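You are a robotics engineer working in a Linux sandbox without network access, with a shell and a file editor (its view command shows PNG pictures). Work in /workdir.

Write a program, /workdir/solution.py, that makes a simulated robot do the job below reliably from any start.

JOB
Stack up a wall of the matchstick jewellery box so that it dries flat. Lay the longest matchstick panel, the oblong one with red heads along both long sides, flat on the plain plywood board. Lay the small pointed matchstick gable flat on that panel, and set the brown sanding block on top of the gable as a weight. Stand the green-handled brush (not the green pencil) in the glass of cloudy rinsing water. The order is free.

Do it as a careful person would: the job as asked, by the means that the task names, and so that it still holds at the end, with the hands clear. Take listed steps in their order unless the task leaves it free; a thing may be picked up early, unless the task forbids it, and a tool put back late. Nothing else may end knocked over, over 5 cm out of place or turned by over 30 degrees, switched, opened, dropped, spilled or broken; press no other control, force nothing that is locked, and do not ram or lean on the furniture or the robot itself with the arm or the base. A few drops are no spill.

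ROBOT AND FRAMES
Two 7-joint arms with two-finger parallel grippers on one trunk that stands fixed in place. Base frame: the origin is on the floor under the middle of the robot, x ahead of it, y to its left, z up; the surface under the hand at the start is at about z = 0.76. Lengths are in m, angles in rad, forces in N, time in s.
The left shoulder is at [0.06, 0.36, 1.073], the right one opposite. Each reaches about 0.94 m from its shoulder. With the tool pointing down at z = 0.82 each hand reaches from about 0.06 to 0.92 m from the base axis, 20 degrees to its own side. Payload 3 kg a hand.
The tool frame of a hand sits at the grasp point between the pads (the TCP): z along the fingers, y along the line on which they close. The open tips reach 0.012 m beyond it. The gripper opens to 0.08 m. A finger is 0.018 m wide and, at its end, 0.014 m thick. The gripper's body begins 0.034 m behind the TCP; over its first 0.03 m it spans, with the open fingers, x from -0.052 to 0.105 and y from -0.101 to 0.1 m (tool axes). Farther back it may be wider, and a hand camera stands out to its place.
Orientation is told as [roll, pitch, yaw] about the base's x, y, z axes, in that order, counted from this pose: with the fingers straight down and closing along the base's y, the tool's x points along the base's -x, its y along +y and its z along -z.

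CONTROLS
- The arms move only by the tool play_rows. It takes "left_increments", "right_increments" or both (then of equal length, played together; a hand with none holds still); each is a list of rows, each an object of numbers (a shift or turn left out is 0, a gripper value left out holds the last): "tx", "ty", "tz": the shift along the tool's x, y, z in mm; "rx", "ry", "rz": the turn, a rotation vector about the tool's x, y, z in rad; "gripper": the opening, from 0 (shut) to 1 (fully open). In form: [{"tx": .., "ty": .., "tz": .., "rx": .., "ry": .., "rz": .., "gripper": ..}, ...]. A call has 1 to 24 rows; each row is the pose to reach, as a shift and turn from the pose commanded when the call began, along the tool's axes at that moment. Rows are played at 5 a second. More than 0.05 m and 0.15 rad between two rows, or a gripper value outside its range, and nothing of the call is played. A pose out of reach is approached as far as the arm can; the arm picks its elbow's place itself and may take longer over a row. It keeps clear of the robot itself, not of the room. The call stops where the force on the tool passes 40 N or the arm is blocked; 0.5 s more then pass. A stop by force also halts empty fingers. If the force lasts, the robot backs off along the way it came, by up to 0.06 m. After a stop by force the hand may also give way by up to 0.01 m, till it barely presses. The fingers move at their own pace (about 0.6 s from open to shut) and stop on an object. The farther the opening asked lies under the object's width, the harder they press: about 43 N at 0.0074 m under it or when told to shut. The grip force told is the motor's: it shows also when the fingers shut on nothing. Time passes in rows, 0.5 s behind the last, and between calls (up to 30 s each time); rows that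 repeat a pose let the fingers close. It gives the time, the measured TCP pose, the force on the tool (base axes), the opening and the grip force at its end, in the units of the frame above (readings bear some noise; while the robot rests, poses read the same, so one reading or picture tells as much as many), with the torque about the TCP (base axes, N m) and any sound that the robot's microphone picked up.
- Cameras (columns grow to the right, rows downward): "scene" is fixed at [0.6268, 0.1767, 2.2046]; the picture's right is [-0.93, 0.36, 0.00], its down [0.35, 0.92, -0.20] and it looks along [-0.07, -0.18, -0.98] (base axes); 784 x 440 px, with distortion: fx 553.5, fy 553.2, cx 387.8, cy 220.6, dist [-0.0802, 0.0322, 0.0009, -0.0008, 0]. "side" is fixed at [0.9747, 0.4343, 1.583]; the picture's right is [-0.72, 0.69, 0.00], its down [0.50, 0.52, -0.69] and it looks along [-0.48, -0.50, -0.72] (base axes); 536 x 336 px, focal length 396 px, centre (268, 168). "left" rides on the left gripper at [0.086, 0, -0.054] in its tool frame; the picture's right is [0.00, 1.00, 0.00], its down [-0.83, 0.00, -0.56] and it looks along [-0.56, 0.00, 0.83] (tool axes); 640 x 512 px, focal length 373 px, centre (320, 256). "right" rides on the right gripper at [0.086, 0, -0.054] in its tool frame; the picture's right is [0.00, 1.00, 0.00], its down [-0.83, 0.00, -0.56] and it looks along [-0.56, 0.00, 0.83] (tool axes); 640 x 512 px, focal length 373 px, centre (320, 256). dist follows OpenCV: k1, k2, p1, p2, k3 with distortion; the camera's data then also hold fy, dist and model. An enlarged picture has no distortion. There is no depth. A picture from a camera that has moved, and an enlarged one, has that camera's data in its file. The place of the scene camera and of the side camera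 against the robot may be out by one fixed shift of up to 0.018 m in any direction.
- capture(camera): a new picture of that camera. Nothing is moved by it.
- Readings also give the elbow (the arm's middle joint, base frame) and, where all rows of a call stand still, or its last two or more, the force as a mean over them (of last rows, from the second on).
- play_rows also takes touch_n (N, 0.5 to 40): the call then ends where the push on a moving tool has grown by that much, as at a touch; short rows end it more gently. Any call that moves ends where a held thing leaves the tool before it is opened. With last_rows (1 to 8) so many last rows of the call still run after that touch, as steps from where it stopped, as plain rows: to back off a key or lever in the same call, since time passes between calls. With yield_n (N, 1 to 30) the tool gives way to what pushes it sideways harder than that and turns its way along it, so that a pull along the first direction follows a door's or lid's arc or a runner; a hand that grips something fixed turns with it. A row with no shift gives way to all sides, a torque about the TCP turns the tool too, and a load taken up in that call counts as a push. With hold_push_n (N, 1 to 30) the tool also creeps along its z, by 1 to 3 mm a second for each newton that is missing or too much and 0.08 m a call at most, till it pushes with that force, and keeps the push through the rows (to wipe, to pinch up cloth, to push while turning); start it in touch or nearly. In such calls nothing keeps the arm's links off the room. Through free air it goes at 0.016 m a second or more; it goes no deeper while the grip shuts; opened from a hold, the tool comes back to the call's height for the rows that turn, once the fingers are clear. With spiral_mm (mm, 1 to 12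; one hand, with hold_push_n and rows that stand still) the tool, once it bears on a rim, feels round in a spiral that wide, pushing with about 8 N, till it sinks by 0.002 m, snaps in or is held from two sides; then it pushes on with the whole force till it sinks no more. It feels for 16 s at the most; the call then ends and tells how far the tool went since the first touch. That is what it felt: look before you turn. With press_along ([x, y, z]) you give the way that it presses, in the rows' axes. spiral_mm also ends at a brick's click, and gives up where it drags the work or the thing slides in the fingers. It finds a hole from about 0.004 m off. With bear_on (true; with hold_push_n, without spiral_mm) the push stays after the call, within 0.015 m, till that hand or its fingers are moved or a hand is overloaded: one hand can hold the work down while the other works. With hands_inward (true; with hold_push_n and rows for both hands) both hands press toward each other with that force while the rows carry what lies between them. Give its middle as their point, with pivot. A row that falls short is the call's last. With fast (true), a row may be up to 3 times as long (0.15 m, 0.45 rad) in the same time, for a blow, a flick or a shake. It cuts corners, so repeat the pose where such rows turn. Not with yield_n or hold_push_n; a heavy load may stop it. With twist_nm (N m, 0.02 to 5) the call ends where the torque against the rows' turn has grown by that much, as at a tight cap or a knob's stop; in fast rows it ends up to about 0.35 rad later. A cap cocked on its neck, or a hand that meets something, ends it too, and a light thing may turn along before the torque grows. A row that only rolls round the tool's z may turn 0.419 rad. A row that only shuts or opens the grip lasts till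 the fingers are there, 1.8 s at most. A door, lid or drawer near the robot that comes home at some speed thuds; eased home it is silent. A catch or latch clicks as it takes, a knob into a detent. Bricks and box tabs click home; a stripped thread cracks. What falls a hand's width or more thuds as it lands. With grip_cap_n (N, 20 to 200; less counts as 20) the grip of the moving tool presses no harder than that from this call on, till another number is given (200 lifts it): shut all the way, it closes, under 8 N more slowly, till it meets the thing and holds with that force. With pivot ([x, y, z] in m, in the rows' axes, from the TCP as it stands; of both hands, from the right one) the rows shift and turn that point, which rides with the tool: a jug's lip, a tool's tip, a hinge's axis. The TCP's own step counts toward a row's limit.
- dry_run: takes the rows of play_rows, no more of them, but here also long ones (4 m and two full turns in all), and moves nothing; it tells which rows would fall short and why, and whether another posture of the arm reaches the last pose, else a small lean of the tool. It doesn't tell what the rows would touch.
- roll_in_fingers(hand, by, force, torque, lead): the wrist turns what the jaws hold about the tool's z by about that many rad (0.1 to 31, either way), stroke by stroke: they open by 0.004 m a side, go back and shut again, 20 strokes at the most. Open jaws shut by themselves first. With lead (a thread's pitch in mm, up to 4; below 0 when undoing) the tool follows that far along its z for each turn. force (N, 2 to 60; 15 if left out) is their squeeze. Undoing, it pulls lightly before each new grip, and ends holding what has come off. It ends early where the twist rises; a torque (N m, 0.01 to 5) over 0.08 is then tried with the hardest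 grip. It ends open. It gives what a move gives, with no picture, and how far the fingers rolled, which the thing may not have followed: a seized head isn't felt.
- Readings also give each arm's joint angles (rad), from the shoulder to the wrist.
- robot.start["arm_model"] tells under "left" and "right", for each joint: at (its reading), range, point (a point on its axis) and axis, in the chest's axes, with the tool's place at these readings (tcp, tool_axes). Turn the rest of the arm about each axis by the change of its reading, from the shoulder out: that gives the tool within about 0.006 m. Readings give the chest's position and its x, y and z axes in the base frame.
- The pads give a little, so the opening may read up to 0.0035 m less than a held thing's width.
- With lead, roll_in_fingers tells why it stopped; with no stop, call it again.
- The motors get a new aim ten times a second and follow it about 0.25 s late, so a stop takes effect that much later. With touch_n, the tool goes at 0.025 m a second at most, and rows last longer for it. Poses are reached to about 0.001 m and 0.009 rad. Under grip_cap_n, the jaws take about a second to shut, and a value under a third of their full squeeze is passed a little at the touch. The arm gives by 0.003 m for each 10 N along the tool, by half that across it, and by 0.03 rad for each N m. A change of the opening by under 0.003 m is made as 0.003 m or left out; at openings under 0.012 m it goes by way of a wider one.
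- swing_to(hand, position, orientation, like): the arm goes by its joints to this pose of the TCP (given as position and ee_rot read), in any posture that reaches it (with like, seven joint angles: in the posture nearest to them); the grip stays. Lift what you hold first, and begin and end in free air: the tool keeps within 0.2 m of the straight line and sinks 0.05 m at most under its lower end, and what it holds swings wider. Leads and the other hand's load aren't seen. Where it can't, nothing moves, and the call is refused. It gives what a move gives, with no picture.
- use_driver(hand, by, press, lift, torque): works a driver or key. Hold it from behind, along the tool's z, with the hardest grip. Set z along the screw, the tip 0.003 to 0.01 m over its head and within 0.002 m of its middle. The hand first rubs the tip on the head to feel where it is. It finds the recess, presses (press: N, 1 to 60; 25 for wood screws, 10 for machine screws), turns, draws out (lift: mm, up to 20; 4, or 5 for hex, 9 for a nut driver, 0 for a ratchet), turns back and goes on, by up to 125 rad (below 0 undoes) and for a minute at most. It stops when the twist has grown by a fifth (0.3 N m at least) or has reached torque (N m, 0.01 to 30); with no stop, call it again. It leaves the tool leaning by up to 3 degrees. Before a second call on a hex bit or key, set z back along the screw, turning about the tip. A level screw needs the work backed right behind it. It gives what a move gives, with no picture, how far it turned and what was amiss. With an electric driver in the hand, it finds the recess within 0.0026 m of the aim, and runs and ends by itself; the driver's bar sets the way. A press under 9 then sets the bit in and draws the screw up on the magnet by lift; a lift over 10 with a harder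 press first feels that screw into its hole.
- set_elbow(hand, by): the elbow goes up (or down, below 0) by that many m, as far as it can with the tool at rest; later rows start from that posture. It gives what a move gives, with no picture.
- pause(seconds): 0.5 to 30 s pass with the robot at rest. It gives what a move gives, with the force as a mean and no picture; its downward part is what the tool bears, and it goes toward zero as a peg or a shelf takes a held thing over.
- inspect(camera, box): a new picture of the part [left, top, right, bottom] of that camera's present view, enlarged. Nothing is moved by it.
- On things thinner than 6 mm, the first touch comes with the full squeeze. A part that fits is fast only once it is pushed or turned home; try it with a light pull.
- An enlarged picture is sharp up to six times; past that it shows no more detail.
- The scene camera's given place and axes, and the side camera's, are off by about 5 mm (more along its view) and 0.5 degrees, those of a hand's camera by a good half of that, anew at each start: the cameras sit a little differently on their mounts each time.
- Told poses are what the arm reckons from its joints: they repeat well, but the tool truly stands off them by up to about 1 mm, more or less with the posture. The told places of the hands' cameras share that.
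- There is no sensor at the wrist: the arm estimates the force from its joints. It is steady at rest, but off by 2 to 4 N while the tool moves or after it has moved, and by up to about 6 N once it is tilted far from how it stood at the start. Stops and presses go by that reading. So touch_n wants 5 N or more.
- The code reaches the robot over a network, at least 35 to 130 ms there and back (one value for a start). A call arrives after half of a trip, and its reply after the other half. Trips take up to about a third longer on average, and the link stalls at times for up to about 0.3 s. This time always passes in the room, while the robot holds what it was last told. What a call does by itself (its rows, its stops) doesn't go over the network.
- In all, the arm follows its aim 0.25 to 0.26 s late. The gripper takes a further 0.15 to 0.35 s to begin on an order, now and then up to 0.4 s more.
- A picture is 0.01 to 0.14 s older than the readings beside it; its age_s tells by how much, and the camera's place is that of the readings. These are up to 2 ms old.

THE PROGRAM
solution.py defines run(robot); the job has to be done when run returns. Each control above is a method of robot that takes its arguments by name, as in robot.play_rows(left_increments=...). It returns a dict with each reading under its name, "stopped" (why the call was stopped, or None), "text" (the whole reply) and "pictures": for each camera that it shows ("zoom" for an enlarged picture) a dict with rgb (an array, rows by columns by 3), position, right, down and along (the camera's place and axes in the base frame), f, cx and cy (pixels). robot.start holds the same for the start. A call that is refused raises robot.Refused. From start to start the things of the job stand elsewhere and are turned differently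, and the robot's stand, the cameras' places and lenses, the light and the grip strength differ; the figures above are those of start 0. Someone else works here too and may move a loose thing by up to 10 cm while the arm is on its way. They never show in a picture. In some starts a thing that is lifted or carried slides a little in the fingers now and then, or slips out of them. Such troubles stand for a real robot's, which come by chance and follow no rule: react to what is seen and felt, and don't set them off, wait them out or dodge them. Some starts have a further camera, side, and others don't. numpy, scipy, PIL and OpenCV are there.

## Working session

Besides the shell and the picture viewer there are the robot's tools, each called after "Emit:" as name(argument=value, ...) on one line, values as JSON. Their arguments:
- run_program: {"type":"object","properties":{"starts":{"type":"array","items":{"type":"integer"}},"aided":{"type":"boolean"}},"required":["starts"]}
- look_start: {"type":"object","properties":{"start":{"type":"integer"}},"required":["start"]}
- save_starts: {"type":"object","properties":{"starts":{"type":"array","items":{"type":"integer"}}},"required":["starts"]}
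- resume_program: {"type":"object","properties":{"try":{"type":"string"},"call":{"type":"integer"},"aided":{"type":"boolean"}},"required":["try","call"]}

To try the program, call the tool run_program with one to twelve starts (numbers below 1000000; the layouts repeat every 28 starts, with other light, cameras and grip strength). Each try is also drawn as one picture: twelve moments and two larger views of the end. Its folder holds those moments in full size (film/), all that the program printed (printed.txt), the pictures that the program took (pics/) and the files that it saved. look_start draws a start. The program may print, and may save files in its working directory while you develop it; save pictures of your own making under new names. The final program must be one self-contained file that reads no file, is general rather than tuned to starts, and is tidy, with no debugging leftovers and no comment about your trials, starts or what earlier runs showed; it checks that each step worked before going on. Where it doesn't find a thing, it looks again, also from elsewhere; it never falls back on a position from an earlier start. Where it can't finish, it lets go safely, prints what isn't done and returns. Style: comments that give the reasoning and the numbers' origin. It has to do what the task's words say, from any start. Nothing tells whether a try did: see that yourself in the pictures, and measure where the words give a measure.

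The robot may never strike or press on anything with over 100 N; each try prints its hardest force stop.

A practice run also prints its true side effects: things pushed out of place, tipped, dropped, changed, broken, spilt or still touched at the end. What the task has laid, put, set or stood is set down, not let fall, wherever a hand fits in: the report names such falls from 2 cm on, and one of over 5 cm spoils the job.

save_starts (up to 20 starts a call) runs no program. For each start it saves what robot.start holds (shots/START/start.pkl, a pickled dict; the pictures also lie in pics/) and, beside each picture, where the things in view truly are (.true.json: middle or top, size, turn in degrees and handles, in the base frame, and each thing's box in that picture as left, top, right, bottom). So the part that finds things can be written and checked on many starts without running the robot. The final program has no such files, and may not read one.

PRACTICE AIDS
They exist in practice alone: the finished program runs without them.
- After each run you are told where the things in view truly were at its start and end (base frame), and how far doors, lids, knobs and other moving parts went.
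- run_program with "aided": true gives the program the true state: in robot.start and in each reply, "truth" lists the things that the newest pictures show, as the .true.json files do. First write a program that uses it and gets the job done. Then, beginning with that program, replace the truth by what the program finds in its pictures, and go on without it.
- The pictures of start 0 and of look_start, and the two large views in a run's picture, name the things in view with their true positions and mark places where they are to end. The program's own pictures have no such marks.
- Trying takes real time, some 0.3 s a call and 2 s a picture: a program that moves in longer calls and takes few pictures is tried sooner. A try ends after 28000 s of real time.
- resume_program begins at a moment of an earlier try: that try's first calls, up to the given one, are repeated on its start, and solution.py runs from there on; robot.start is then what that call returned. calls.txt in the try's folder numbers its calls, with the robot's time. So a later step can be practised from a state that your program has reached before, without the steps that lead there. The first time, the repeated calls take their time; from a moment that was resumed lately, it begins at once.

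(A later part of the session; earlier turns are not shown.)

Emit:
run_program(starts=[1,2,3,4,5,6], aided=true)

```text
start 1: the program ran to its end; ended at 768 s after 330 calls; force stops 0; side effects: none; picture: runs/009_start1/film.png
truly, at the start (base frame, m): long matchstick panel middle [0.673, 0.108, 0.763], turned 171.0 degrees; plywood base middle [0.514, -0.133, 0.762], turned 97.0 degrees; matchstick gable middle [0.75, -0.191, 0.762], turned 53.0 degrees; sanding block middle [0.428, 0.378, 0.775], turned 148.0 degrees; glue brush middle [0.696, -0.298, 0.764], turned 0.0 degrees; water glass top [0.387, -0.11, 0.769], turned 101.0 degrees; tweezers middle [0.732, 0.263, 0.764], turned 93.0 degrees; tweezer leg middle [0.736, 0.251, 0.763], turned to -0.0 degrees (shut 0.0, open 4.0); match middle [0.687, 0.274, 0.761], turned -114.0 degrees; match middle [0.656, 0.274, 0.761], turned -43.0 degrees; match middle [0.674, 0.289, 0.761], turned 106.0 degrees; match middle [0.678, 0.296, 0.764], turned 84.0 degrees; varnish brush middle [0.702, -0.344, 0.766], turned -4.0 degrees; match middle [0.63, 0.29, 0.761], turned -71.0 degrees; paint brush middle [0.696, -0.393, 0.765], turned 7.0 degrees; match middle [0.626, 0.306, 0.764], turned 33.0 degrees
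truly, at the end (base frame, m): long matchstick panel middle [0.513, -0.131, 0.767], turned -88.0 degrees; plywood base middle [0.514, -0.132, 0.762], turned 97.0 degrees; matchstick gable middle [0.526, -0.139, 0.771], turned 128.0 degrees; sanding block middle [0.558, 0.06, 0.775], turned 58.0 degrees; glue brush middle [0.359, -0.11, 0.846], turned 1.0 degrees; water glass top [0.387, -0.11, 0.769], turned 101.0 degrees; matchbox middle [0.635, 0.53, 0.767], turned -96.0 degrees; green matchbox tray middle [0.635, 0.53, 0.764], slid to 0.0 (shut 0.0, open 0.04); matchbox middle [0.64, 0.615, 0.767], turned -87.0 degrees; purple matchbox tray middle [0.64, 0.615, 0.764], slid to 0.0 (shut 0.0, open 0.04); matchbox middle [0.645, 0.445, 0.767], turned 8.0 degrees; sponge middle [0.665, -0.675, 0.776]; blue matchbox tray middle [0.645, 0.445, 0.764], slid to 0.0 (shut 0.0, open 0.04)
truly, parts that move: tweezer leg turns from 0 (shut) to 4 (open) degrees: -0 at the start, -0 to -0 on the way, -0 at the end; green matchbox tray slides from 0 (shut) to 40 (open) mm: 0 at the start, 0 to 0 on the way, 0 at the end; blue matchbox tray slides from 0 (shut) to 40 (open) mm: 0 at the start, 0 to 0 on the way, 0 at the end; desk fan vanes turns from 0 (shut) to 180 (open) degrees: 0 at the start, 0 to 0 on the way, 0 at the end; spray bottle trigger turns from 0 (shut) to 20 (open) degrees: -0 at the start, -0 to -0 on the way, -0 at the end; press wheel turns from 0 (shut) to 1440 (open) degrees: 0 at the start, 0 to 0 on the way, 0 at the end; purple matchbox tray slides from 0 (shut) to 40 (open) mm: 0 at the start, 0 to 0 on the way, 0 at the end
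Trying again: the jaws have not closed on the gable as they should.
Trying again: the jaws have not closed on the gable as they should.
Trying again: the jaws have not closed on the gable as they should.
Trying again: the jaws have not closed on the gable as they should.
Trying again: the jaws have not closed on the gable as they should.
Trying again: the jaws have not closed on the gable as they should.
Trying again: the jaws have not closed on the gable as they should.
Trying again: the jaws have not closed on the gable as they should.
Trying again: the jaws have not closed on the gable as they should.
Trying again: the jaws have not closed on the gable as they should.
Trying again: the jaws have not closed on the gable as they should.
Not done: the gable is not on the panel; the sanding block is not on the gable.

start 2: the program ran to its end; ended at 403 s after 204 calls; force stops 0; side effects: none; picture: runs/009_start2/film.png
truly, at the start (base frame, m): long matchstick panel middle [0.667, 0.041, 0.763], turned 162.0 degrees; plywood base middle [0.425, -0.231, 0.762], turned 35.0 degrees; matchstick gable middle [0.684, -0.167, 0.762], turned -125.0 degrees; sanding block middle [0.464, 0.021, 0.775], turned -86.0 degrees; glue brush middle [0.661, -0.308, 0.764], turned -167.0 degrees; water glass top [0.575, -0.535, 0.769], turned 121.0 degrees; match middle [0.63, 0.24, 0.761], turned -71.0 degrees; match middle [0.656, 0.224, 0.761], turned -43.0 degrees; match middle [0.616, 0.251, 0.761], turned -66.0 degrees; card strip middle [0.701, -0.068, 0.76], its own corners [[0.665, -0.054, 0.76], [0.67, -0.091, 0.76], [0.737, -0.083, 0.76], [0.733, -0.046, 0.76]], 100% lying open; match middle [0.626, 0.256, 0.764], turned 33.0 degrees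; match middle [0.687, 0.224, 0.761], turned -114.0 degrees; match middle [0.674, 0.24, 0.761], turned 106.0 degrees; match middle [0.636, 0.269, 0.761], turned 113.0 degrees; tweezers middle [0.732, 0.213, 0.764], turned 93.0 degrees; match middle [0.636, 0.273, 0.764], turned 7.0 degrees
truly, at the end (base frame, m): long matchstick panel middle [0.426, -0.232, 0.767], turned 30.0 degrees; plywood base middle [0.426, -0.231, 0.762], turned 35.0 degrees; matchstick gable middle [0.421, -0.233, 0.771], turned -66.0 degrees; sanding block middle [0.421, -0.227, 0.787], turned -145.0 degrees; glue brush middle [0.603, -0.536, 0.846], turned 179.0 degrees; water glass top [0.575, -0.535, 0.769], turned 121.0 degrees; rinsing glass middle [0.575, -0.535, 0.803], turned 121.0 degrees; spray bottle trigger middle [0.776, -0.707, 0.985], turned to -0.0 degrees (shut 0.0, open 20.0); matchbox middle [0.64, 0.565, 0.767], turned -87.0 degrees; purple matchbox tray middle [0.64, 0.565, 0.764], slid to 0.0 (shut 0.0, open 0.04); matchbox middle [0.635, 0.48, 0.767], turned -96.0 degrees; green matchbox tray middle [0.635, 0.48, 0.764], slid to 0.0 (shut 0.0, open 0.04)
truly, parts that move: spray bottle trigger turns from 0 (shut) to 20 (open) degrees: -0 at the start, -0 to -0 on the way, -0 at the end; purple matchbox tray slides from 0 (shut) to 40 (open) mm: 0 at the start, 0 to 0 on the way, 0 at the end; green matchbox tray slides from 0 (shut) to 40 (open) mm: 0 at the start, 0 to 0 on the way, 0 at the end; blue matchbox tray slides from 0 (shut) to 40 (open) mm: 0 at the start, 0 to 0 on the way, 0 at the end; press wheel turns from 0 (shut) to 1440 (open) degrees: 0 at the start, 0 to 0 on the way, 0 at the end; tweezer leg turns from 0 (shut) to 4 (open) degrees: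 -0 at the start, -0 to -0 on the way, -0 at the end
Trying again: the glass is no longer where it was.
All done.

start 3: the program ran to its end; ended at 426 s after 218 calls; force stops 0; side effects: none; picture: runs/009_start3/film.png
truly, at the start (base frame, m): long matchstick panel middle [0.765, 0.13, 0.763], turned -139.0 degrees; plywood base middle [0.462, -0.049, 0.762], turned 85.0 degrees; matchstick gable middle [0.601, 0.197, 0.762], turned 162.0 degrees; sanding block middle [0.483, 0.408, 0.775], turned -32.0 degrees; glue brush middle [0.659, -0.254, 0.764], turned 4.0 degrees; water glass top [0.465, -0.201, 0.769], turned -123.0 degrees; rinsing glass middle [0.465, -0.201, 0.803], turned -123.0 degrees; match middle [0.616, 0.351, 0.761], turned -66.0 degrees; match middle [0.63, 0.34, 0.761], turned -71.0 degrees; match middle [0.626, 0.356, 0.764], turned 33.0 degrees; match middle [0.656, 0.324, 0.761], turned -43.0 degrees; match middle [0.636, 0.368, 0.761], turned 113.0 degrees; match middle [0.636, 0.373, 0.764], turned 7.0 degrees; match middle [0.621, 0.386, 0.761], turned -92.0 degrees; match middle [0.674, 0.339, 0.761], turned 106.0 degrees; match middle [0.687, 0.324, 0.761], turned -114.0 degrees
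truly, at the end (base frame, m): long matchstick panel middle [0.463, -0.05, 0.767], turned 81.0 degrees; plywood base middle [0.462, -0.05, 0.762], turned 85.0 degrees; matchstick gable middle [0.463, -0.047, 0.771], turned 164.0 degrees; sanding block middle [0.466, -0.05, 0.787], turned -94.0 degrees; glue brush middle [0.437, -0.204, 0.846], turned 2.0 degrees; water glass top [0.466, -0.201, 0.769], turned -123.0 degrees; matchbox middle [0.635, 0.58, 0.767], turned -96.0 degrees; green matchbox tray middle [0.635, 0.58, 0.764], slid to 0.0 (shut 0.0, open 0.04); matchbox middle [0.645, 0.495, 0.767], turned 8.0 degrees; sponge middle [0.665, -0.625, 0.776]; matchbox middle [0.64, 0.665, 0.767], turned -87.0 degrees; purple matchbox tray middle [0.64, 0.665, 0.764], slid to 0.0 (shut 0.0, open 0.04)
truly, parts that move: green matchbox tray slides from 0 (shut) to 40 (open) mm: 0 at the start, 0 to 0 on the way, 0 at the end; blue matchbox tray slides from 0 (shut) to 40 (open) mm: 0 at the start, 0 to 0 on the way, 0 at the end; purple matchbox tray slides from 0 (shut) to 40 (open) mm: 0 at the start, 0 to 0 on the way, 0 at the end; desk fan vanes turns from 0 (shut) to 180 (open) degrees: 0 at the start, 0 to 0 on the way, 0 at the end; spray bottle trigger turns from 0 (shut) to 20 (open) degrees: -0 at the start, -0 to -0 on the way, -0 at the end; tweezer leg turns from 0 (shut) to 4 (open) degrees: -0 at the start, -0 to -0 on the way, -0 at the end; lamp switch turns from -8 (shut) to 8 (open) degrees: 8 at the start, 8 to 8 on the way, 8 at the end; top right parts cabinet drawer slides from 0 (shut) to 109 (open) mm: 0 at the start, 0 to 0 on the way, 0 at the end
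Trying again: a finger has come down on something beside the panel.
Trying again: the right arm was stopped: stopped in row 5 (right hand): the force on the tool changed by as much as was asked; the commanded pose now lies on the row's line, as far along as the tool got.
All done.

start 4: the program ran to its end; ended at 1394 s after 686 calls; force stops 0; side effects: none; picture: runs/009_start4/film.png
truly, at the start (base frame, m): long matchstick panel middle [0.77, 0.096, 0.763], turned -148.0 degrees; plywood base middle [0.522, -0.124, 0.762], turned -49.0 degrees; matchstick gable middle [0.799, -0.098, 0.762], turned -33.0 degrees; sanding block middle [0.455, 0.116, 0.775], turned 78.0 degrees; glue brush middle [0.695, -0.269, 0.764], turned 3.0 degrees; water glass top [0.443, -0.505, 0.769], turned -100.0 degrees; match middle [0.656, 0.274, 0.761], turned -43.0 degrees; match middle [0.63, 0.29, 0.761], turned -71.0 degrees; match middle [0.687, 0.274, 0.761], turned -114.0 degrees; tweezers middle [0.732, 0.263, 0.764], turned 93.0 degrees; match middle [0.616, 0.301, 0.761], turned -66.0 degrees; match middle [0.674, 0.29, 0.761], turned 106.0 degrees; match middle [0.626, 0.306, 0.764], turned 33.0 degrees; match middle [0.678, 0.297, 0.764], turned 84.0 degrees; tweezer leg middle [0.736, 0.251, 0.763], turned to -0.0 degrees (shut 0.0, open 4.0); match middle [0.636, 0.319, 0.761], turned 113.0 degrees
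truly, at the end (base frame, m): long matchstick panel middle [0.524, -0.128, 0.767], turned 124.0 degrees; plywood base middle [0.522, -0.124, 0.762], turned -50.0 degrees; matchstick gable middle [0.525, -0.131, 0.771], turned 29.0 degrees; sanding block middle [0.521, -0.132, 0.787], turned 131.0 degrees; glue brush middle [0.658, -0.292, 0.764], turned 5.0 degrees; water glass top [0.449, -0.505, 0.769], turned -100.0 degrees; rinsing glass middle [0.449, -0.505, 0.803], turned -100.0 degrees; spray bottle trigger middle [0.776, -0.657, 0.985], turned to -0.0 degrees (shut 0.0, open 20.0); matchbox middle [0.635, 0.53, 0.767], turned -96.0 degrees; green matchbox tray middle [0.635, 0.53, 0.764], slid to 0.0 (shut 0.0, open 0.04); matchbox middle [0.64, 0.615, 0.767], turned -87.0 degrees; purple matchbox tray middle [0.64, 0.615, 0.764], slid to 0.0 (shut 0.0, open 0.04); matchbox middle [0.645, 0.445, 0.767], turned 8.0 degrees; sponge middle [0.665, -0.675, 0.776]
truly, parts that move: tweezer leg turns from 0 (shut) to 4 (open) degrees: -0 at the start, -0 to -0 on the way, -0 at the end; green matchbox tray slides from 0 (shut) to 40 (open) mm: 0 at the start, 0 to 0 on the way, 0 at the end; purple matchbox tray slides from 0 (shut) to 40 (open) mm: 0 at the start, 0 to 0 on the way, 0 at the end; spray bottle trigger turns from 0 (shut) to 20 (open) degrees: -0 at the start, -0 to -0 on the way, -0 at the end; desk fan vanes turns from 0 (shut) to 180 (open) degrees: 0 at the start, 0 to 0 on the way, 0 at the end; blue matchbox tray slides from 0 (shut) to 40 (open) mm: 0 at the start, 0 to 0 on the way, 0 at the end; press wheel turns from 0 (shut) to 1440 (open) degrees: 0 at the start, 0 to 0 on the way, 0 at the end; lamp switch turns from -8 (shut) to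 8 (open) degrees: 8 at the start, 8 to 8 on the way, 8 at the end
Trying again: the right arm was stopped: stopped in row 5 (right hand): the force on the tool changed by as much as was asked; the commanded pose now lies on the row's line, as far along as the tool got.
Trying again: the glass is no longer where it was.
Trying again: the glass is no longer where it was.
Trying again: the glass is no longer where it was.
Trying again: the glass is no longer where it was.
Trying again: the glass is no longer where it was.
Trying again: the glass is no longer where it was.
Trying again: the right arm was stopped: stopped in row 5 (right hand): the force on the tool changed by as much as was asked; the commanded pose now lies on the row's line, as far along as the tool got.
Trying again: the right arm was stopped: stopped in row 8 (right hand): the held thing left the tool; the commanded pose is now the measured one.
Trying again: the glass is no longer where it was.
Trying again: the glass is no longer where it was.
Not done: the brush does not stand in the glass.

start 5: the program ran to its end; ended at 755 s after 345 calls; force stops 0; side effects: none; picture: runs/009_start5/film.png
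truly, at the start (base frame, m): long matchstick panel middle [0.61, 0.053, 0.763], turned 7.0 degrees; plywood base middle [0.401, 0.057, 0.762], turned 110.0 degrees; matchstick gable middle [0.752, -0.11, 0.762], turned -106.0 degrees; sanding block middle [0.523, 0.289, 0.775], turned 161.0 degrees; glue brush middle [0.718, -0.247, 0.764], turned 0.0 degrees; water glass top [0.394, -0.194, 0.769], turned -23.0 degrees; match middle [0.656, 0.274, 0.761], turned -43.0 degrees; rinsing glass middle [0.394, -0.194, 0.803], turned -23.0 degrees; match middle [0.63, 0.29, 0.761], turned -71.0 degrees; match middle [0.687, 0.274, 0.761], turned -114.0 degrees; tweezers middle [0.732, 0.263, 0.764], turned 93.0 degrees; match middle [0.674, 0.289, 0.761], turned 106.0 degrees; match middle [0.616, 0.301, 0.761], turned -66.0 degrees; match middle [0.626, 0.306, 0.764], turned 33.0 degrees; match middle [0.678, 0.296, 0.764], turned 84.0 degrees; tweezer leg middle [0.736, 0.251, 0.763], turned to -0.0 degrees (shut 0.0, open 4.0)
truly, at the end (base frame, m): long matchstick panel middle [0.403, 0.056, 0.767], turned 106.0 degrees; plywood base middle [0.401, 0.057, 0.762], turned 110.0 degrees; matchstick gable middle [0.396, 0.052, 0.771], turned 48.0 degrees; sanding block middle [0.591, 0.002, 0.775], turned 61.0 degrees; glue brush middle [0.366, -0.195, 0.846], turned 1.0 degrees; water glass top [0.394, -0.194, 0.769], turned -23.0 degrees; matchbox middle [0.635, 0.53, 0.767], turned -96.0 degrees; green matchbox tray middle [0.635, 0.53, 0.764], slid to 0.0 (shut 0.0, open 0.04); matchbox middle [0.64, 0.615, 0.767], turned -87.0 degrees; purple matchbox tray middle [0.64, 0.615, 0.764], slid to 0.0 (shut 0.0, open 0.04); matchbox middle [0.645, 0.445, 0.767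], turned 8.0 degrees; sponge middle [0.665, -0.675, 0.776]; blue matchbox tray middle [0.645, 0.445, 0.764], slid to 0.0 (shut 0.0, open 0.04)
truly, parts that move: tweezer leg turns from 0 (shut) to 4 (open) degrees: -0 at the start, -0 to -0 on the way, -0 at the end; green matchbox tray slides from 0 (shut) to 40 (open) mm: 0 at the start, 0 to 0 on the way, 0 at the end; purple matchbox tray slides from 0 (shut) to 40 (open) mm: 0 at the start, 0 to 0 on the way, 0 at the end; blue matchbox tray slides from 0 (shut) to 40 (open) mm: 0 at the start, 0 to 0 on the way, 0 at the end; spray bottle trigger turns from 0 (shut) to 20 (open) degrees: -0 at the start, -0 to -0 on the way, -0 at the end; desk fan vanes turns from 0 (shut) to 180 (open) degrees: 0 at the start, 0 to 0 on the way, 0 at the end; press wheel turns from 0 (shut) to 1440 (open) degrees: 0 at the start, 0 to 0 on the way, 0 at the end; lamp switch turns from -8 (shut) to 8 (open) degrees: 8 at the start, 8 to 8 on the way, 8 at the end
Trying again: the jaws have not closed on the gable as they should.
Trying again: the jaws have not closed on the gable as they should.
Trying again: the jaws have not closed on the gable as they should.
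Trying again: the jaws have not closed on the gable as they should.
Trying again: the jaws have not closed on the gable as they should.
Trying again: the jaws have not closed on the gable as they should.
Trying again: the jaws have not closed on the gable as they should.
Trying again: the jaws have not closed on the gable as they should.
Trying again: the jaws have not closed on the gable as they should.
Trying again: the jaws have not closed on the gable as they should.
Trying again: the jaws have not closed on the gable as they should.
Not done: the gable is not on the panel; the sanding block is not on the gable.

start 6: the program ran to its end; ended at 394 s after 194 calls; force stops 0; side effects: none; picture: runs/009_start6/film.png
truly, at the start (base frame, m): long matchstick panel middle [0.828, 0.099, 0.763], turned -40.0 degrees; plywood base middle [0.433, -0.027, 0.762], turned -76.0 degrees; matchstick gable middle [0.796, -0.107, 0.762], turned 81.0 degrees; sanding block middle [0.601, 0.348, 0.775], turned 72.0 degrees; glue brush middle [0.745, -0.269, 0.764], turned 3.0 degrees; water glass top [0.59, -0.424, 0.769], turned 169.0 degrees; match middle [0.666, 0.301, 0.761], turned -66.0 degrees; match middle [0.676, 0.306, 0.764], turned 33.0 degrees; match middle [0.68, 0.29, 0.761], turned -71.0 degrees; match middle [0.686, 0.323, 0.764], turned 7.0 degrees; match middle [0.706, 0.274, 0.761], turned -43.0 degrees; match middle [0.686, 0.319, 0.761], turned 113.0 degrees; match middle [0.671, 0.336, 0.761], turned -92.0 degrees; rinsing glass middle [0.59, -0.424, 0.803], turned 169.0 degrees; match middle [0.683, 0.351, 0.761], turned -79.0 degrees; match middle [0.724, 0.29, 0.761], turned 106.0 degrees
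truly, at the end (base frame, m): long matchstick panel middle [0.435, -0.024, 0.767], turned 99.0 degrees; plywood base middle [0.433, -0.027, 0.762], turned -76.0 degrees; matchstick gable middle [0.434, -0.023, 0.771], turned -179.0 degrees; sanding block middle [0.437, -0.028, 0.787], turned 106.0 degrees; glue brush middle [0.562, -0.423, 0.846], turned 0.0 degrees; water glass top [0.59, -0.424, 0.769], turned 169.0 degrees; rinsing glass middle [0.59, -0.424, 0.803], turned 169.0 degrees; spray bottle trigger middle [0.826, -0.657, 0.985], turned to -0.0 degrees (shut 0.0, open 20.0)
truly, parts that move: spray bottle trigger turns from 0 (shut) to 20 (open) degrees: -0 at the start, -0 to -0 on the way, -0 at the end; blue matchbox tray slides from 0 (shut) to 40 (open) mm: 0 at the start, 0 to 0 on the way, 0 at the end; tweezer leg turns from 0 (shut) to 4 (open) degrees: -0 at the start, -0 to -0 on the way, -0 at the end; green matchbox tray slides from 0 (shut) to 40 (open) mm: 0 at the start, 0 to 0 on the way, 0 at the end; lamp switch turns from -8 (shut) to 8 (open) degrees: 8 at the start, 8 to 8 on the way, 8 at the end
Trying again: the right arm was stopped: stopped in row 5 (right hand): the force on the tool changed by as much as was asked; the commanded pose now lies on the row's line, as far along as the tool got.
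All done.
```

```bash
cd /workdir/runs; f(){ grep -v "picture\|not reached\|find \|route" 009_start$1/dbg.txt | cut -c1-210; }; f 1 | head -75
```

```text
   0.0 SURVEY
  46.2   check board True [0.5143 -0.1325 0.7600 | 0.0 0.0 97.1] d [-0.5 -0.3  0.   0.   0.   0.6] [1. 1. 1.] [1. 1. 1.] true [0.514, -0.133, 0.762] yaw 97 tilt 0
  55.0   check glass True [0.3883 -0.1097 0.7600 | 0.0 0.0 0.0] d [ 0.2 -0.5  0.   0.   0.   0. ] [0.81 1.  ] [1. 1.] true [0.387, -0.11, 0.803] yaw 101 tilt 0
  59.6   undone ['panel', 'gable', 'block', 'brush'] clutter 124591 [array([-0.003,  0.002, -0.004]), array([-0.   , -0.   ,  0.001])]
  59.6 PLAN panel 0.71 right grip [0.0400 0.0000 0.0125 | 0.0 0.0 180.0] goal [0.5143 -0.1325 0.7640 | 0.0 0.0 -82.9]
  69.6   check panel True [0.6730 0.1071 0.7600 | 0.0 0.0 176.4] d [-1.7  1.8  0.   0.   0.   0.4] [1.   0.97 1.   1.  ] [1. 1. 1. 1.] true [0.673, 0.108, 0.763] yaw 176 tilt 0
  74.7   check panel True [0.6737 0.1063 0.7600 | 0.0 0.0 176.7] d [-0.7  0.8  0.   0.   0.   0.4] [1.   0.71 1.   0.99] [1. 1. 1. 1.] true [0.673, 0.108, 0.763] yaw 176 tilt 0
  79.2   play right [0.6342 0.1090 0.7725 | -0.1 -0.4 -3.3] op 0.0799 0.0 [-0.5, -0.4, 1.5] {'touch_n': 5} stopped in row 12 (r
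  82.6   play right [0.6338 0.1080 0.7725 | -0.1 -0.4 -3.3] op 0.0740 17.9 [-0.8, 0.0, 0.6] {'grip_cap_n': 20} None
  82.6   check panel True [0.6737 0.1058 0.7600 | 0.0 0.0 176.5] d [ 0.   0.5  0.   0.   0.  -0.2] [1. 1. 1. 1.] [0.62 0.5  1.   0.5 ] true [0.674, 0.107, 0.763] yaw 176 tilt 0
  82.6   grip [0.0399 0.0002 0.0125 | -0.1 -0.4 -179.9] HELD panel mid [ 40.   1. -10.] yaw -0 tilt 0 op 0.0740
  93.6    HELD panel mid [ 41.   0. -13.] yaw -1 tilt 3 op 0.0740
  93.6   check panel True [0.5121 -0.1120 0.8165 | -0.0 -2.3 -82.9] d [-1.1  0.7 -3.1 -0.  -2.5  0.4] [1. 1. 1.] [0.75 0.5  1.  ] true [0.511, -0.112, 0.819] yaw -84 tilt 3
  93.6   check board True [0.5138 -0.1326 0.7600 | 0.0 0.0 97.3] d [0.  0.5 0.  0.  0.  0.2] [1. 1. 1.] [0.38 0.5  0.38] true [0.514, -0.133, 0.762] yaw 97 tilt 0
  97.8    HELD panel mid [ 41.   0. -14.] yaw -0 tilt 4 op 0.0740
  97.8   check panel True [0.5138 -0.1313 0.7687 | -0.0 -2.2 -81.9] d [-1.3  0.5 -3.1 -0.  -2.3  0.6] [1. 1. 1.] [0.75 0.5  1.  ] true [0.513, -0.131, 0.771] yaw -83 tilt 4
 101.1   play right [0.5192 -0.1723 0.7770 | -0.2 -0.1 97.4] op 0.0740 17.7 [-0.3, 0.7, -0.1] {'touch_n': 5} stopped in row 6 (ri
 103.7   play right [0.5193 -0.1723 0.7770 | -0.2 -0.1 97.4] op 0.0799 0.1 [-0.3, 0.4, -0.2] {} None
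 105.5   check panel True [0.5138 -0.1326 0.7640 | 0.0 0.0 -82.7] d [0. 0. 0. 0. 0. 0.] [1.   0.75 1.  ] [1. 1. 1.] true [0.513, -0.131, 0.767] yaw -83 tilt 0
 105.5 PLAN gable 0.91 right grip [0.0000 0.0073 0.0125 | 0.0 0.0 0.0] goal [0.5162 -0.1358 0.7690 | 0.0 0.0 37.3]
 116.5   check gable True [0.7470 -0.1929 0.7600 | 0.0 0.0 -24.3] d [ 1.2 -1.   0.   0.   0.   0. ] [0.95 1.   0.65] [1. 1. 1.] true [0.75, -0.191, 0.762] yaw -25 tilt 0
 121.6   check gable True [0.7474 -0.1939 0.7600 | 0.0 0.0 -24.3] d [ 0.8 -0.7  0.   0.   0.   0. ] [0.95 1.   0.95] [1. 1. 1.] true [0.75, -0.191, 0.762] yaw -25 tilt 0
 126.0   play right [0.7508 -0.1875 0.7725 | -0.3 0.2 -24.2] op 0.0651 0.2 [-0.4, -0.2, 0.5] {'touch_n': 5} stopped in row 11 (r
 129.7   play right [0.7507 -0.1875 0.7725 | -0.3 0.2 -24.3] op 0.0494 19.0 [-0.6, -0.2, 0.3] {'grip_cap_n': 20} None
 129.7   check gable True [0.7478 -0.1947 0.7600 | 0.0 0.0 -23.9] d [ 0.7 -0.5  0.   0.   0.   0.4] [0.95 1.   0.95] [0.95 1.   0.25] true [0.75, -0.191, 0.762] yaw -25 tilt 0
 129.7   grip [-0.0003 0.0077 0.0125 | -0.3 0.2 -0.4] HELD gable mid [  1.  -3. -11.] yaw -0 tilt 0 op 0.0494
 136.0    HELD gable mid [  1.  -3. -11.] yaw -0 tilt 0 op 0.0494
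 136.0   check gable True [0.5157 -0.1361 0.7900 | -0.1 -1.2 37.1] d [-0.1 -0.  -0.6 -0.  -1.2 -0. ] [0.92 1.  ] [0.95 1.  ] true [0.514, -0.132, 0.792] yaw 36 tilt 0
 136.0   check panel True [0.5135 -0.1326 0.7640 | 0.0 0.0 -81.5] d [ 0.  -0.2  0.   0.   0.   1.2] [0.68 1.   1.  ] [0.69 0.75 0.5 ] true [0.513, -0.131, 0.767] yaw -83 tilt 0
 138.8    HELD gable mid [  1.  -3. -11.] yaw 0 tilt 0 op 0.0494
 138.8   check gable True [0.5164 -0.1346 0.7765 | 0.1 -3.2 38.2] d [ 0.4  0.  -0.8  0.  -2.7 -0.4] [0.93 1.  ] [0.95 1.  ] true [0.514, -0.131, 0.779] yaw 38 tilt 0
 142.2   play right [0.5114 -0.1304 0.7819 | -0.3 0.3 38.2] op 0.0494 18.8 [-0.6, 0.5, 1.3] {'touch_n': 5} stopped in row 7 (ri
 144.6   play right [0.5114 -0.1304 0.7819 | -0.3 0.3 38.2] op 0.0664 0.0 [-0.4, 0.7, 0.5] {} None
 146.4   check gable True [0.5147 -0.1365 0.7690 | 0.0 0.0 38.5] d [-1.5  0.2  0.   0.   0.   0. ] [0.93 1.  ] [1. 1.] true [0.514, -0.133, 0.771] yaw 38 tilt 0
 152.9 PLAN block 0.60 left grip [0.0000 0.0000 0.0200 | 0.0 0.0 180.0] goal [0.5147 -0.1365 0.7720 | 0.0 0.0 38.5]
 158.0   check block True [0.4290 0.3785 0.7600 | 0.0 0.0 148.6] d [ 0.3  1.   0.   0.   0.  -0.3] [0.98 1.   1.  ] [1. 1. 1.] true [0.428, 0.378, 0.775] yaw 148 tilt 0
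 162.1   check block True [0.4295 0.3784 0.7600 | 0.0 0.0 148.4] d [-0.5 -0.2  0.   0.   0.  -0.3] [0.96 1.   0.99] [1. 1. 1.] true [0.428, 0.378, 0.775] yaw 148 tilt 0
 170.9   play left [0.4293 0.3789 0.7799 | -0.1 -0.4 -31.6] op 0.0621 32.9 [0.2, 0.2, 0.8] {'grip_cap_n': 30} None
 170.9   check block True [0.4292 0.3798 0.7600 | 0.0 0.0 148.4] d [ 1. -1.  0.  0.  0.  0.] [1. 1. 1.] [0.41 0.5  0.62] true [0.429, 0.379, 0.775] yaw 149 tilt 0
 170.9   grip [-0.0006 0.0007 0.0199 | -0.1 -0.4 180.0] HELD block mid [-0. -0. -5.] yaw 1 tilt 0 op 0.0621
 187.3    HELD block mid [-1.  0. -5.] yaw 0 tilt 0 op 0.0621
 187.3   check block True [0.4677 -0.1740 0.8385 | -0.0 -1.8 38.0] d [ 0.7 -1.3 -0.9  0.1 -2.1 -0.5] [0.88 0.56] [0.38 0.5 ] true [0.466, -0.173, 0.854] yaw 39 tilt 0
 187.3   check gable True [0.5137 -0.1383 0.7690 | 0.0 0.0 38.1] d [-1.9 -0.8  0.   0.   0.  -0.4] [0.91 0.97] [0.82 0.8 ] true [0.514, -0.133, 0.771] yaw 38 tilt 0
 192.3    HELD block mid [-0. -0. -4.] yaw -0 tilt 0 op 0.0621
 192.3   check block False [0.5084 -0.1428 0.7780 | -0.1 3.1 38.3] d [-6.8  0.  -1.6  0.   3.1  0.3] [0.77 0.37] [0.25 0.5 ] true [0.513, -0.138, 0.795] yaw 38 tilt 0
 195.8   play left [0.5129 -0.1389 0.7919 | 0.0 -0.4 -141.9] op 0.0621 33.0 [0.1, 0.5, 0.7] {'touch_n': 5} stopped in row 7 (le
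 198.1   play left [0.5129 -0.1389 0.7919 | 0.0 -0.4 -141.9] op 0.0799 0.0 [0.2, 0.4, 0.5] {} None
 199.9   check block True [0.5147 -0.1400 0.7720 | 0.0 0.0 37.8] d [-0.3 -2.   0.   0.   0.  -0.3] [0.79 1.  ] [1. 1.] true [0.514, -0.138, 0.787] yaw 38 tilt 0
 210.9 PLAN brush 1.81 right grip [-0.0600 0.0000 0.0125 | 0.0 0.0 0.0] goal [0.3602 -0.1097 0.8552 | 0.0 62.0 0.0]
 216.3   check brush True [0.6977 -0.2978 0.7600 | 0.0 0.0 0.3] d [ 4.2 -1.   0.   0.   0.   0.6] [0.93 1.   1.  ] [1. 1. 1.] true [0.696, -0.298, 0.764] yaw 0 tilt 0
 221.2   check brush True [0.6955 -0.2985 0.7600 | 0.0 0.0 -0.0] d [-2.3 -0.7  0.   0.   0.  -0.3] [0.98 1.  ] [1. 1.] true [0.696, -0.298, 0.764] yaw 0 tilt 0
 225.9   play right [0.6352 -0.2980 0.7724 | -0.1 -0.1 -0.1] op 0.0200 0.0 [-1.0, 0.2, 0.0] {'touch_n': 5} stopped in row 13 (r
 229.1   play right [0.6353 -0.2980 0.7724 | -0.1 -0.1 -0.1] op 0.0043 33.1 [-0.9, 0.3, -0.2] {'grip_cap_n': 40} None
 229.1   check brush True [0.6982 -0.2980 0.7600 | 0.0 0.0 -0.0] d [2.8 0.5 0.  0.  0.  0. ] [0.91 1.  ] [0.28 0.33] true [0.696, -0.298, 0.764] yaw 0 tilt 0
 229.1   grip [-0.0629 0.0000 0.0124 | -0.1 -0.1 -0.1] HELD brush mid [61.  0. -9.] yaw 0 tilt 0 op 0.0043
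 245.8    HELD brush mid [61. -0. -9.] yaw 0 tilt 62 op 0.0043
 245.8   glass from the side [1.25 0.   2.  ] [0.538 0.577] [0.938 1.   ]
 245.8   grip [-0.0587 0.0000 0.0113 | -0.1 -0.3 -0.1] true [0.344, -0.11, 0.95] yaw 0 tilt 62 [0.3402 -0.1096 0.9509 | -0.1 62.0 -0.0]
 247.2    HELD brush mid [60. -1. -9.] yaw 0 tilt 62 op 0.0043
 247.2   grip [-0.0575 0.0000 0.0111 | -0.1 -0.4 -0.1] true [0.344, -0.11, 0.947] yaw 0 tilt 62 [0.3400 -0.1093 0.9483 | -0.1 62.0 -0.0]
 249.9    HELD brush mid [61.  0. -8.] yaw 0 tilt 62 op 0.0043
 249.9   grip [-0.0564 0.0000 0.0114 | -0.1 -0.1 -0.1] true [0.35, -0.11, 0.906] yaw 0 tilt 62 [0.3453 -0.1101 0.9083 | -0.1 61.7 -0.0]
 255.5   play right [0.3432 -0.1094 0.9107 | -0.3 62.2 -0.3] op 0.0305 0.1 [-0.1, 0.3, 2.7] {} None
 257.1   find_standing [0.3579 -0.1097 0.8438 | 0.0 54.0 0.0] true [0.359, -0.11, 0.846] yaw 1 tilt 54
 265.7 SURVEY
 300.1   find_standing [0.3579 -0.1097 0.8438 | 0.0 54.0 0.0] true [0.359, -0.11, 0.846] yaw 1 tilt 54
 300.1   undone ['gable', 'block'] clutter 121972 [array([-0.003,  0.002, -0.004]), array([-0.   , -0.   ,  0.001])]
 300.1 PLAN block 0.36 right grip [0.0000 0.0000 0.0200 | 0.0 0.0 0.0] goal [0.5600 0.0600 0.7600 | 0.0 0.0 60.0]
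 319.6   check block True [0.5142 -0.1385 0.7720 | 0.0 0.0 39.4] d [0.5 1.5 0.  0.  0.  1.6] [0.63 1.  ] [1. 1.] true [0.514, -0.138, 0.787] yaw 38 tilt 0
 323.6   check block True [0.5129 -0.1388 0.7720 | 0.0 0.0 38.1] d [-1.2  0.5  0.   0.   0.  -1.3] [0.65 0.92] [1. 1.] true [0.514, -0.138, 0.787] yaw 38 tilt 0
 332.6   play right [0.5133 -0.1390 0.7927 | 0.2 -0.3 38.2] op 0.0621 32.7 [-1.1, 1.3, 0.0] {'grip_cap_n': 30} None
 332.6   check block True [0.5158 -0.1391 0.7720 | 0.0 0.0 40.1] d [ 2.1 -2.   0.   0.   0.   2.1] [0.83 0.83] [0.5 0.5] true [0.514, -0.138, 0.787] yaw 38 tilt 0
 332.6   grip [-0.0018 0.0017 0.0207 | 0.2 -0.3 -1.9] HELD block mid [ 1.  0. -6.] yaw -0 tilt 0 op 0.0621
 337.2    HELD block mid [ 1. -0. -5.] yaw -0 tilt 0 op 0.0621
 337.2   check block True [0.5569 0.0578 0.7857 | -0.1 3.7 58.2] d [-3.6  1.3  0.9  0.   3.4 -1.8] [0.7  0.89] [0.48 0.5 ] true [0.558, 0.06, 0.8] yaw 58 tilt 0
```

```bash
cd /workdir/runs; grep -h "HELD" 009_start*/dbg.txt | sed 's/.*HELD/HELD/' | awk '{printf "%s | ", $0} NR%3==0 {print ""}' | sed 's/HELD //g; s/  */ /g' | head -60
```

```text
panel mid [ 40. 1. -10.] yaw -0 tilt 0 op 0.0740 | panel mid [ 41. 0. -13.] yaw -1 tilt 3 op 0.0740 | panel mid [ 41. 0. -14.] yaw -0 tilt 4 op 0.0740 | 
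gable mid [ 1. -3. -11.] yaw -0 tilt 0 op 0.0494 | gable mid [ 1. -3. -11.] yaw -0 tilt 0 op 0.0494 | gable mid [ 1. -3. -11.] yaw 0 tilt 0 op 0.0494 | 
block mid [-0. -0. -5.] yaw 1 tilt 0 op 0.0621 | block mid [-1. 0. -5.] yaw 0 tilt 0 op 0.0621 | block mid [-0. -0. -4.] yaw -0 tilt 0 op 0.0621 | 
brush mid [61. 0. -9.] yaw 0 tilt 0 op 0.0043 | brush mid [61. -0. -9.] yaw 0 tilt 62 op 0.0043 | brush mid [60. -1. -9.] yaw 0 tilt 62 op 0.0043 | 
brush mid [61. 0. -8.] yaw 0 tilt 62 op 0.0043 | block mid [ 1. 0. -6.] yaw -0 tilt 0 op 0.0621 | block mid [ 1. -0. -5.] yaw -0 tilt 0 op 0.0621 | 
block mid [ 1. -0. -6.] yaw 0 tilt 0 op 0.0621 | panel mid [ 21. 1. -11.] yaw -1 tilt 0 op 0.0742 | panel mid [ 21. 1. -11.] yaw -1 tilt 0 op 0.0742 | 
panel mid [ 21. 0. -11.] yaw -0 tilt 0 op 0.0742 | gable mid [ -7. 3. -11.] yaw 1 tilt 0 op 0.0496 | gable mid [ -6. 4. -11.] yaw 1 tilt 1 op 0.0496 | 
gable mid [ -7. 4. -11.] yaw 1 tilt 0 op 0.0496 | block mid [-1. 0. -6.] yaw 0 tilt 0 op 0.0621 | block mid [-1. 0. -6.] yaw 0 tilt 0 op 0.0621 | 
block mid [-1. 1. -6.] yaw 0 tilt 0 op 0.0621 | brush mid [-63. -1. -20.] yaw -0 tilt 0 op 0.0043 | brush mid [-64. -0. -19.] yaw -0 tilt 62 op 0.0043 | 
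brush mid [-63. 0. -20.] yaw -0 tilt 0 op 0.0043 | brush mid [-63. -0. -19.] yaw -0 tilt 0 op 0.0043 | brush mid [-54. 0. -18.] yaw 0 tilt 0 op 0.0049 | 
brush mid [-53. 0. -17.] yaw -0 tilt 61 op 0.0049 | brush mid [-54. 1. -17.] yaw -1 tilt 62 op 0.0049 | brush mid [-54. 1. -18.] yaw 0 tilt 63 op 0.0049 | 
panel mid [ 21. 1. -10.] yaw -0 tilt 0 op 0.0742 | panel mid [ 21. -0. -10.] yaw 0 tilt 0 op 0.0742 | panel mid [ 21. 0. -10.] yaw 0 tilt 0 op 0.0742 | 
gable mid [ -2. 4. -11.] yaw 1 tilt 0 op 0.0493 | gable mid [ -2. 3. -11.] yaw 1 tilt 0 op 0.0493 | gable mid [ -3. 3. -12.] yaw 0 tilt 0 op 0.0493 | 
block mid [-0. 0. -5.] yaw 0 tilt 0 op 0.0621 | block mid [ 0. 0. -5.] yaw 0 tilt 0 op 0.0621 | block mid [-1. -0. -6.] yaw -0 tilt 0 op 0.0621 | 
brush mid [71. 1. -8.] yaw -0 tilt 0 op 0.0042 | brush mid [71. 0. -8.] yaw 0 tilt 62 op 0.0042 | brush mid [71. 0. -8.] yaw 0 tilt 62 op 0.0042 | 
brush mid [71. 1. -8.] yaw 0 tilt 61 op 0.0042 | brush mid [71. 0. -8.] yaw -0 tilt 1 op 0.0042 | brush mid [70. 1. -8.] yaw 0 tilt 1 op 0.0042 | 
brush mid [72. 1. 1.] yaw -0 tilt 0 op 0.0038 | brush mid [72. 0. 1.] yaw 0 tilt 62 op 0.0038 | brush mid [72. 0. 1.] yaw 0 tilt 61 op 0.0038 | 
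brush mid [72. 1. 2.] yaw -0 tilt 61 op 0.0038 | panel mid [ 21. 1. -10.] yaw 0 tilt 0 op 0.0745 | panel mid [ 24. 0. -13.] yaw 0 tilt 4 op 0.0745 | 
panel mid [ 24. 0. -13.] yaw -0 tilt 4 op 0.0745 | gable mid [ -5. 4. -11.] yaw 1 tilt 0 op 0.0495 | gable mid [ -6. 4. -11.] yaw 1 tilt 0 op 0.0495 | 
gable mid [ -5. 4. -11.] yaw 1 tilt 0 op 0.0495 | block mid [-1. -0. -6.] yaw -0 tilt 0 op 0.0620 | block mid [-1. -0. -6.] yaw 0 tilt 0 op 0.0620 | 
block mid [-1. 0. -5.] yaw 0 tilt 0 op 0.0620 | brush mid [61. -0. -8.] yaw 0 tilt 0 op 0.0043 | brush mid [62. 0. -8.] yaw -0 tilt 62 op 0.0043 | 
brush mid [61. -0. -8.] yaw 0 tilt 62 op 0.0043 | brush mid [62. -0. -8.] yaw -0 tilt 61 op 0.0043 | brush mid [63. 0. -7.] yaw 0 tilt 2 op 0.0043 | 
brush mid [64. 0. -7.] yaw 0 tilt 1 op 0.0043 | brush mid [51. 0. -9.] yaw -0 tilt 0 op 0.0047 | brush mid [52. -0. -8.] yaw 0 tilt 62 op 0.0047 | 
brush mid [54. -0. -9.] yaw -0 tilt 0 op 0.0047 | brush mid [55. -0. -8.] yaw -0 tilt 0 op 0.0047 | brush mid [70. 0. -8.] yaw -1 tilt 0 op 0.0039 | 
brush mid [70. -0. -8.] yaw 0 tilt 62 op 0.0039 | brush mid [70. -0. -8.] yaw -0 tilt 0 op 0.0039 | brush mid [70. -1. -8.] yaw -0 tilt 0 op 0.0039 | 
brush mid [41. -0. -8.] yaw 1 tilt 0 op 0.0055 | brush mid [ 40. 0. -16.] yaw -0 tilt 75 op 0.0055 | brush mid [ 41. -0. -16.] yaw -0 tilt 13 op 0.0055 | 
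brush mid [ 42. -1. -11.] yaw 0 tilt 5 op 0.0055 | brush mid [ 58. 0. -18.] yaw 0 tilt 0 op 0.0043 | brush mid [ 58. 0. -19.] yaw 0 tilt 62 op 0.0043 | 
brush mid [ 60. 0. -18.] yaw 0 tilt 0 op 0.0043 | brush mid [ 60. -0. -18.] yaw 0 tilt 0 op 0.0043 | block mid [-0. 0. -6.] yaw 0 tilt 0 op 0.0620 | 
block mid [ 0. -0. -6.] yaw -0 tilt 0 op 0.0620 | block mid [-0. -0. -6.] yaw -0 tilt 0 op 0.0620 | brush mid [ 49. -1. -17.] yaw -0 tilt 0 op 0.0051 | 
brush mid [ 49. -0. -17.] yaw -0 tilt 62 op 0.0051 | brush mid [ 50. -0. -17.] yaw -0 tilt 1 op 0.0051 | brush mid [ 50. -0. -17.] yaw 0 tilt 1 op 0.0051 | 
block mid [-1. -0. -6.] yaw -0 tilt 0 op 0.0620 | block mid [-1. -0. -6.] yaw -0 tilt 0 op 0.0620 | block mid [-1. 0. -6.] yaw 0 tilt 0 op 0.0620 | 
brush mid [50. -1. -2.] yaw -0 tilt 0 op 0.0051 | brush mid [49. 0. -2.] yaw -0 tilt 62 op 0.0051 | brush mid [49. -1. -2.] yaw 0 tilt 0 op 0.0051 | 
brush mid [49. 0. -3.] yaw -0 tilt 0 op 0.0051 | brush mid [61. -1. -0.] yaw -0 tilt 0 op 0.0043 | brush mid [60. -0. -0.] yaw -0 tilt 62 op 0.0043 | 
brush mid [60. 0. -0.] yaw 0 tilt 61 op 0.0043 | brush mid [60. 0. -0.] yaw -1 tilt 62 op 0.0043 | brush mid [60. -0. 1.] yaw 0 tilt 1 op 0.0043 | 
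brush mid [60. -0. 1.] yaw 0 tilt 1 op 0.0043 | brush mid [ 69. -0. -20.] yaw 0 tilt 0 op 0.0039 | brush mid [71. 0. 1.] yaw -0 tilt 45 op 0.0039 | 
brush mid [72. -0. 1.] yaw -2 tilt 69 op 0.0035 | brush mid [71. 0. 1.] yaw 0 tilt 45 op 0.0035 | brush mid [72. 0. 1.] yaw 1 tilt 45 op 0.0035 | 
brush mid [70. -0. 10.] yaw 0 tilt 45 op 0.0035 | brush mid [72. -0. 10.] yaw 0 tilt 71 op 0.0035 | brush mid [73. 0. 11.] yaw 0 tilt 45 op 0.0035 | 
brush mid [73. -1. 11.] yaw 0 tilt 45 op 0.0035 | panel mid [47. -0. -9.] yaw 0 tilt 0 op 0.0757 | panel mid [ 47. -0. -10.] yaw 0 tilt 0 op 0.0757 | 
panel mid [ 48. -1. -10.] yaw 0 tilt 0 op 0.0757 | gable mid [ -4. 4. -10.] yaw 1 tilt 0 op 0.0495 | gable mid [ -3. 4. -11.] yaw 1 tilt 0 op 0.0495 | 
gable mid [ -4. 4. -11.] yaw 1 tilt 0 op 0.0495 | block mid [-1. 1. -5.] yaw 0 tilt 0 op 0.0620 | block mid [-1. 0. -5.] yaw 0 tilt 0 op 0.0620 | 
block mid [-1. 0. -5.] yaw 0 tilt 0 op 0.0620 | brush mid [50. 0. -8.] yaw -0 tilt 0 op 0.0048 | brush mid [50. 0. -8.] yaw -0 tilt 62 op 0.0048 | 
brush mid [50. 0. -8.] yaw -0 tilt 62 op 0.0048 | brush mid [49. 0. -8.] yaw -0 tilt 62 op 0.0048 | block mid [ 2. 1. -6.] yaw 2 tilt 0 op 0.0623 | 
block mid [ 2. 1. -6.] yaw 1 tilt 0 op 0.0623 | block mid [ 2. 0. -6.] yaw 1 tilt 0 op 0.0623 | brush mid [61. -0. -8.] yaw 0 tilt 0 op 0.0046 | 
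brush mid [61. 0. -8.] yaw 0 tilt 62 op 0.0046 | brush mid [62. -0. -8.] yaw -0 tilt 62 op 0.0046 | brush mid [61. 0. -8.] yaw 0 tilt 62 op 0.0046 | 
brush mid [62. 0. -7.] yaw 0 tilt 0 op 0.0046 | brush mid [61. 0. -8.] yaw -0 tilt 0 op 0.0046 | brush mid [50. 0. -8.] yaw 0 tilt 0 op 0.0053 | 
brush mid [51. -0. -8.] yaw 0 tilt 62 op 0.0053 | brush mid [50. -0. -8.] yaw 0 tilt 62 op 0.0053 | brush mid [50. -0. -8.] yaw -0 tilt 62 op 0.0053 | 
panel mid [-52. 0. -10.] yaw -0 tilt 0 op 0.0756 | panel mid [-53. 0. -9.] yaw 0 tilt 0 op 0.0756 | panel mid [-52. -1. -9.] yaw -0 tilt 0 op 0.0756 | 
gable mid [ 1. -4. -11.] yaw 0 tilt 0 op 0.0496 | gable mid [ 1. -5. -11.] yaw -0 tilt 0 op 0.0496 | gable mid [ 1. -4. -11.] yaw 0 tilt 0 op 0.0496 | 
block mid [-19. -0. -11.] yaw 0 tilt 0 op 0.0619 | block mid [-19. -1. -11.] yaw -0 tilt 0 op 0.0619 | block mid [-18. -0. -11.] yaw -0 tilt 0 op 0.0619 | 
```

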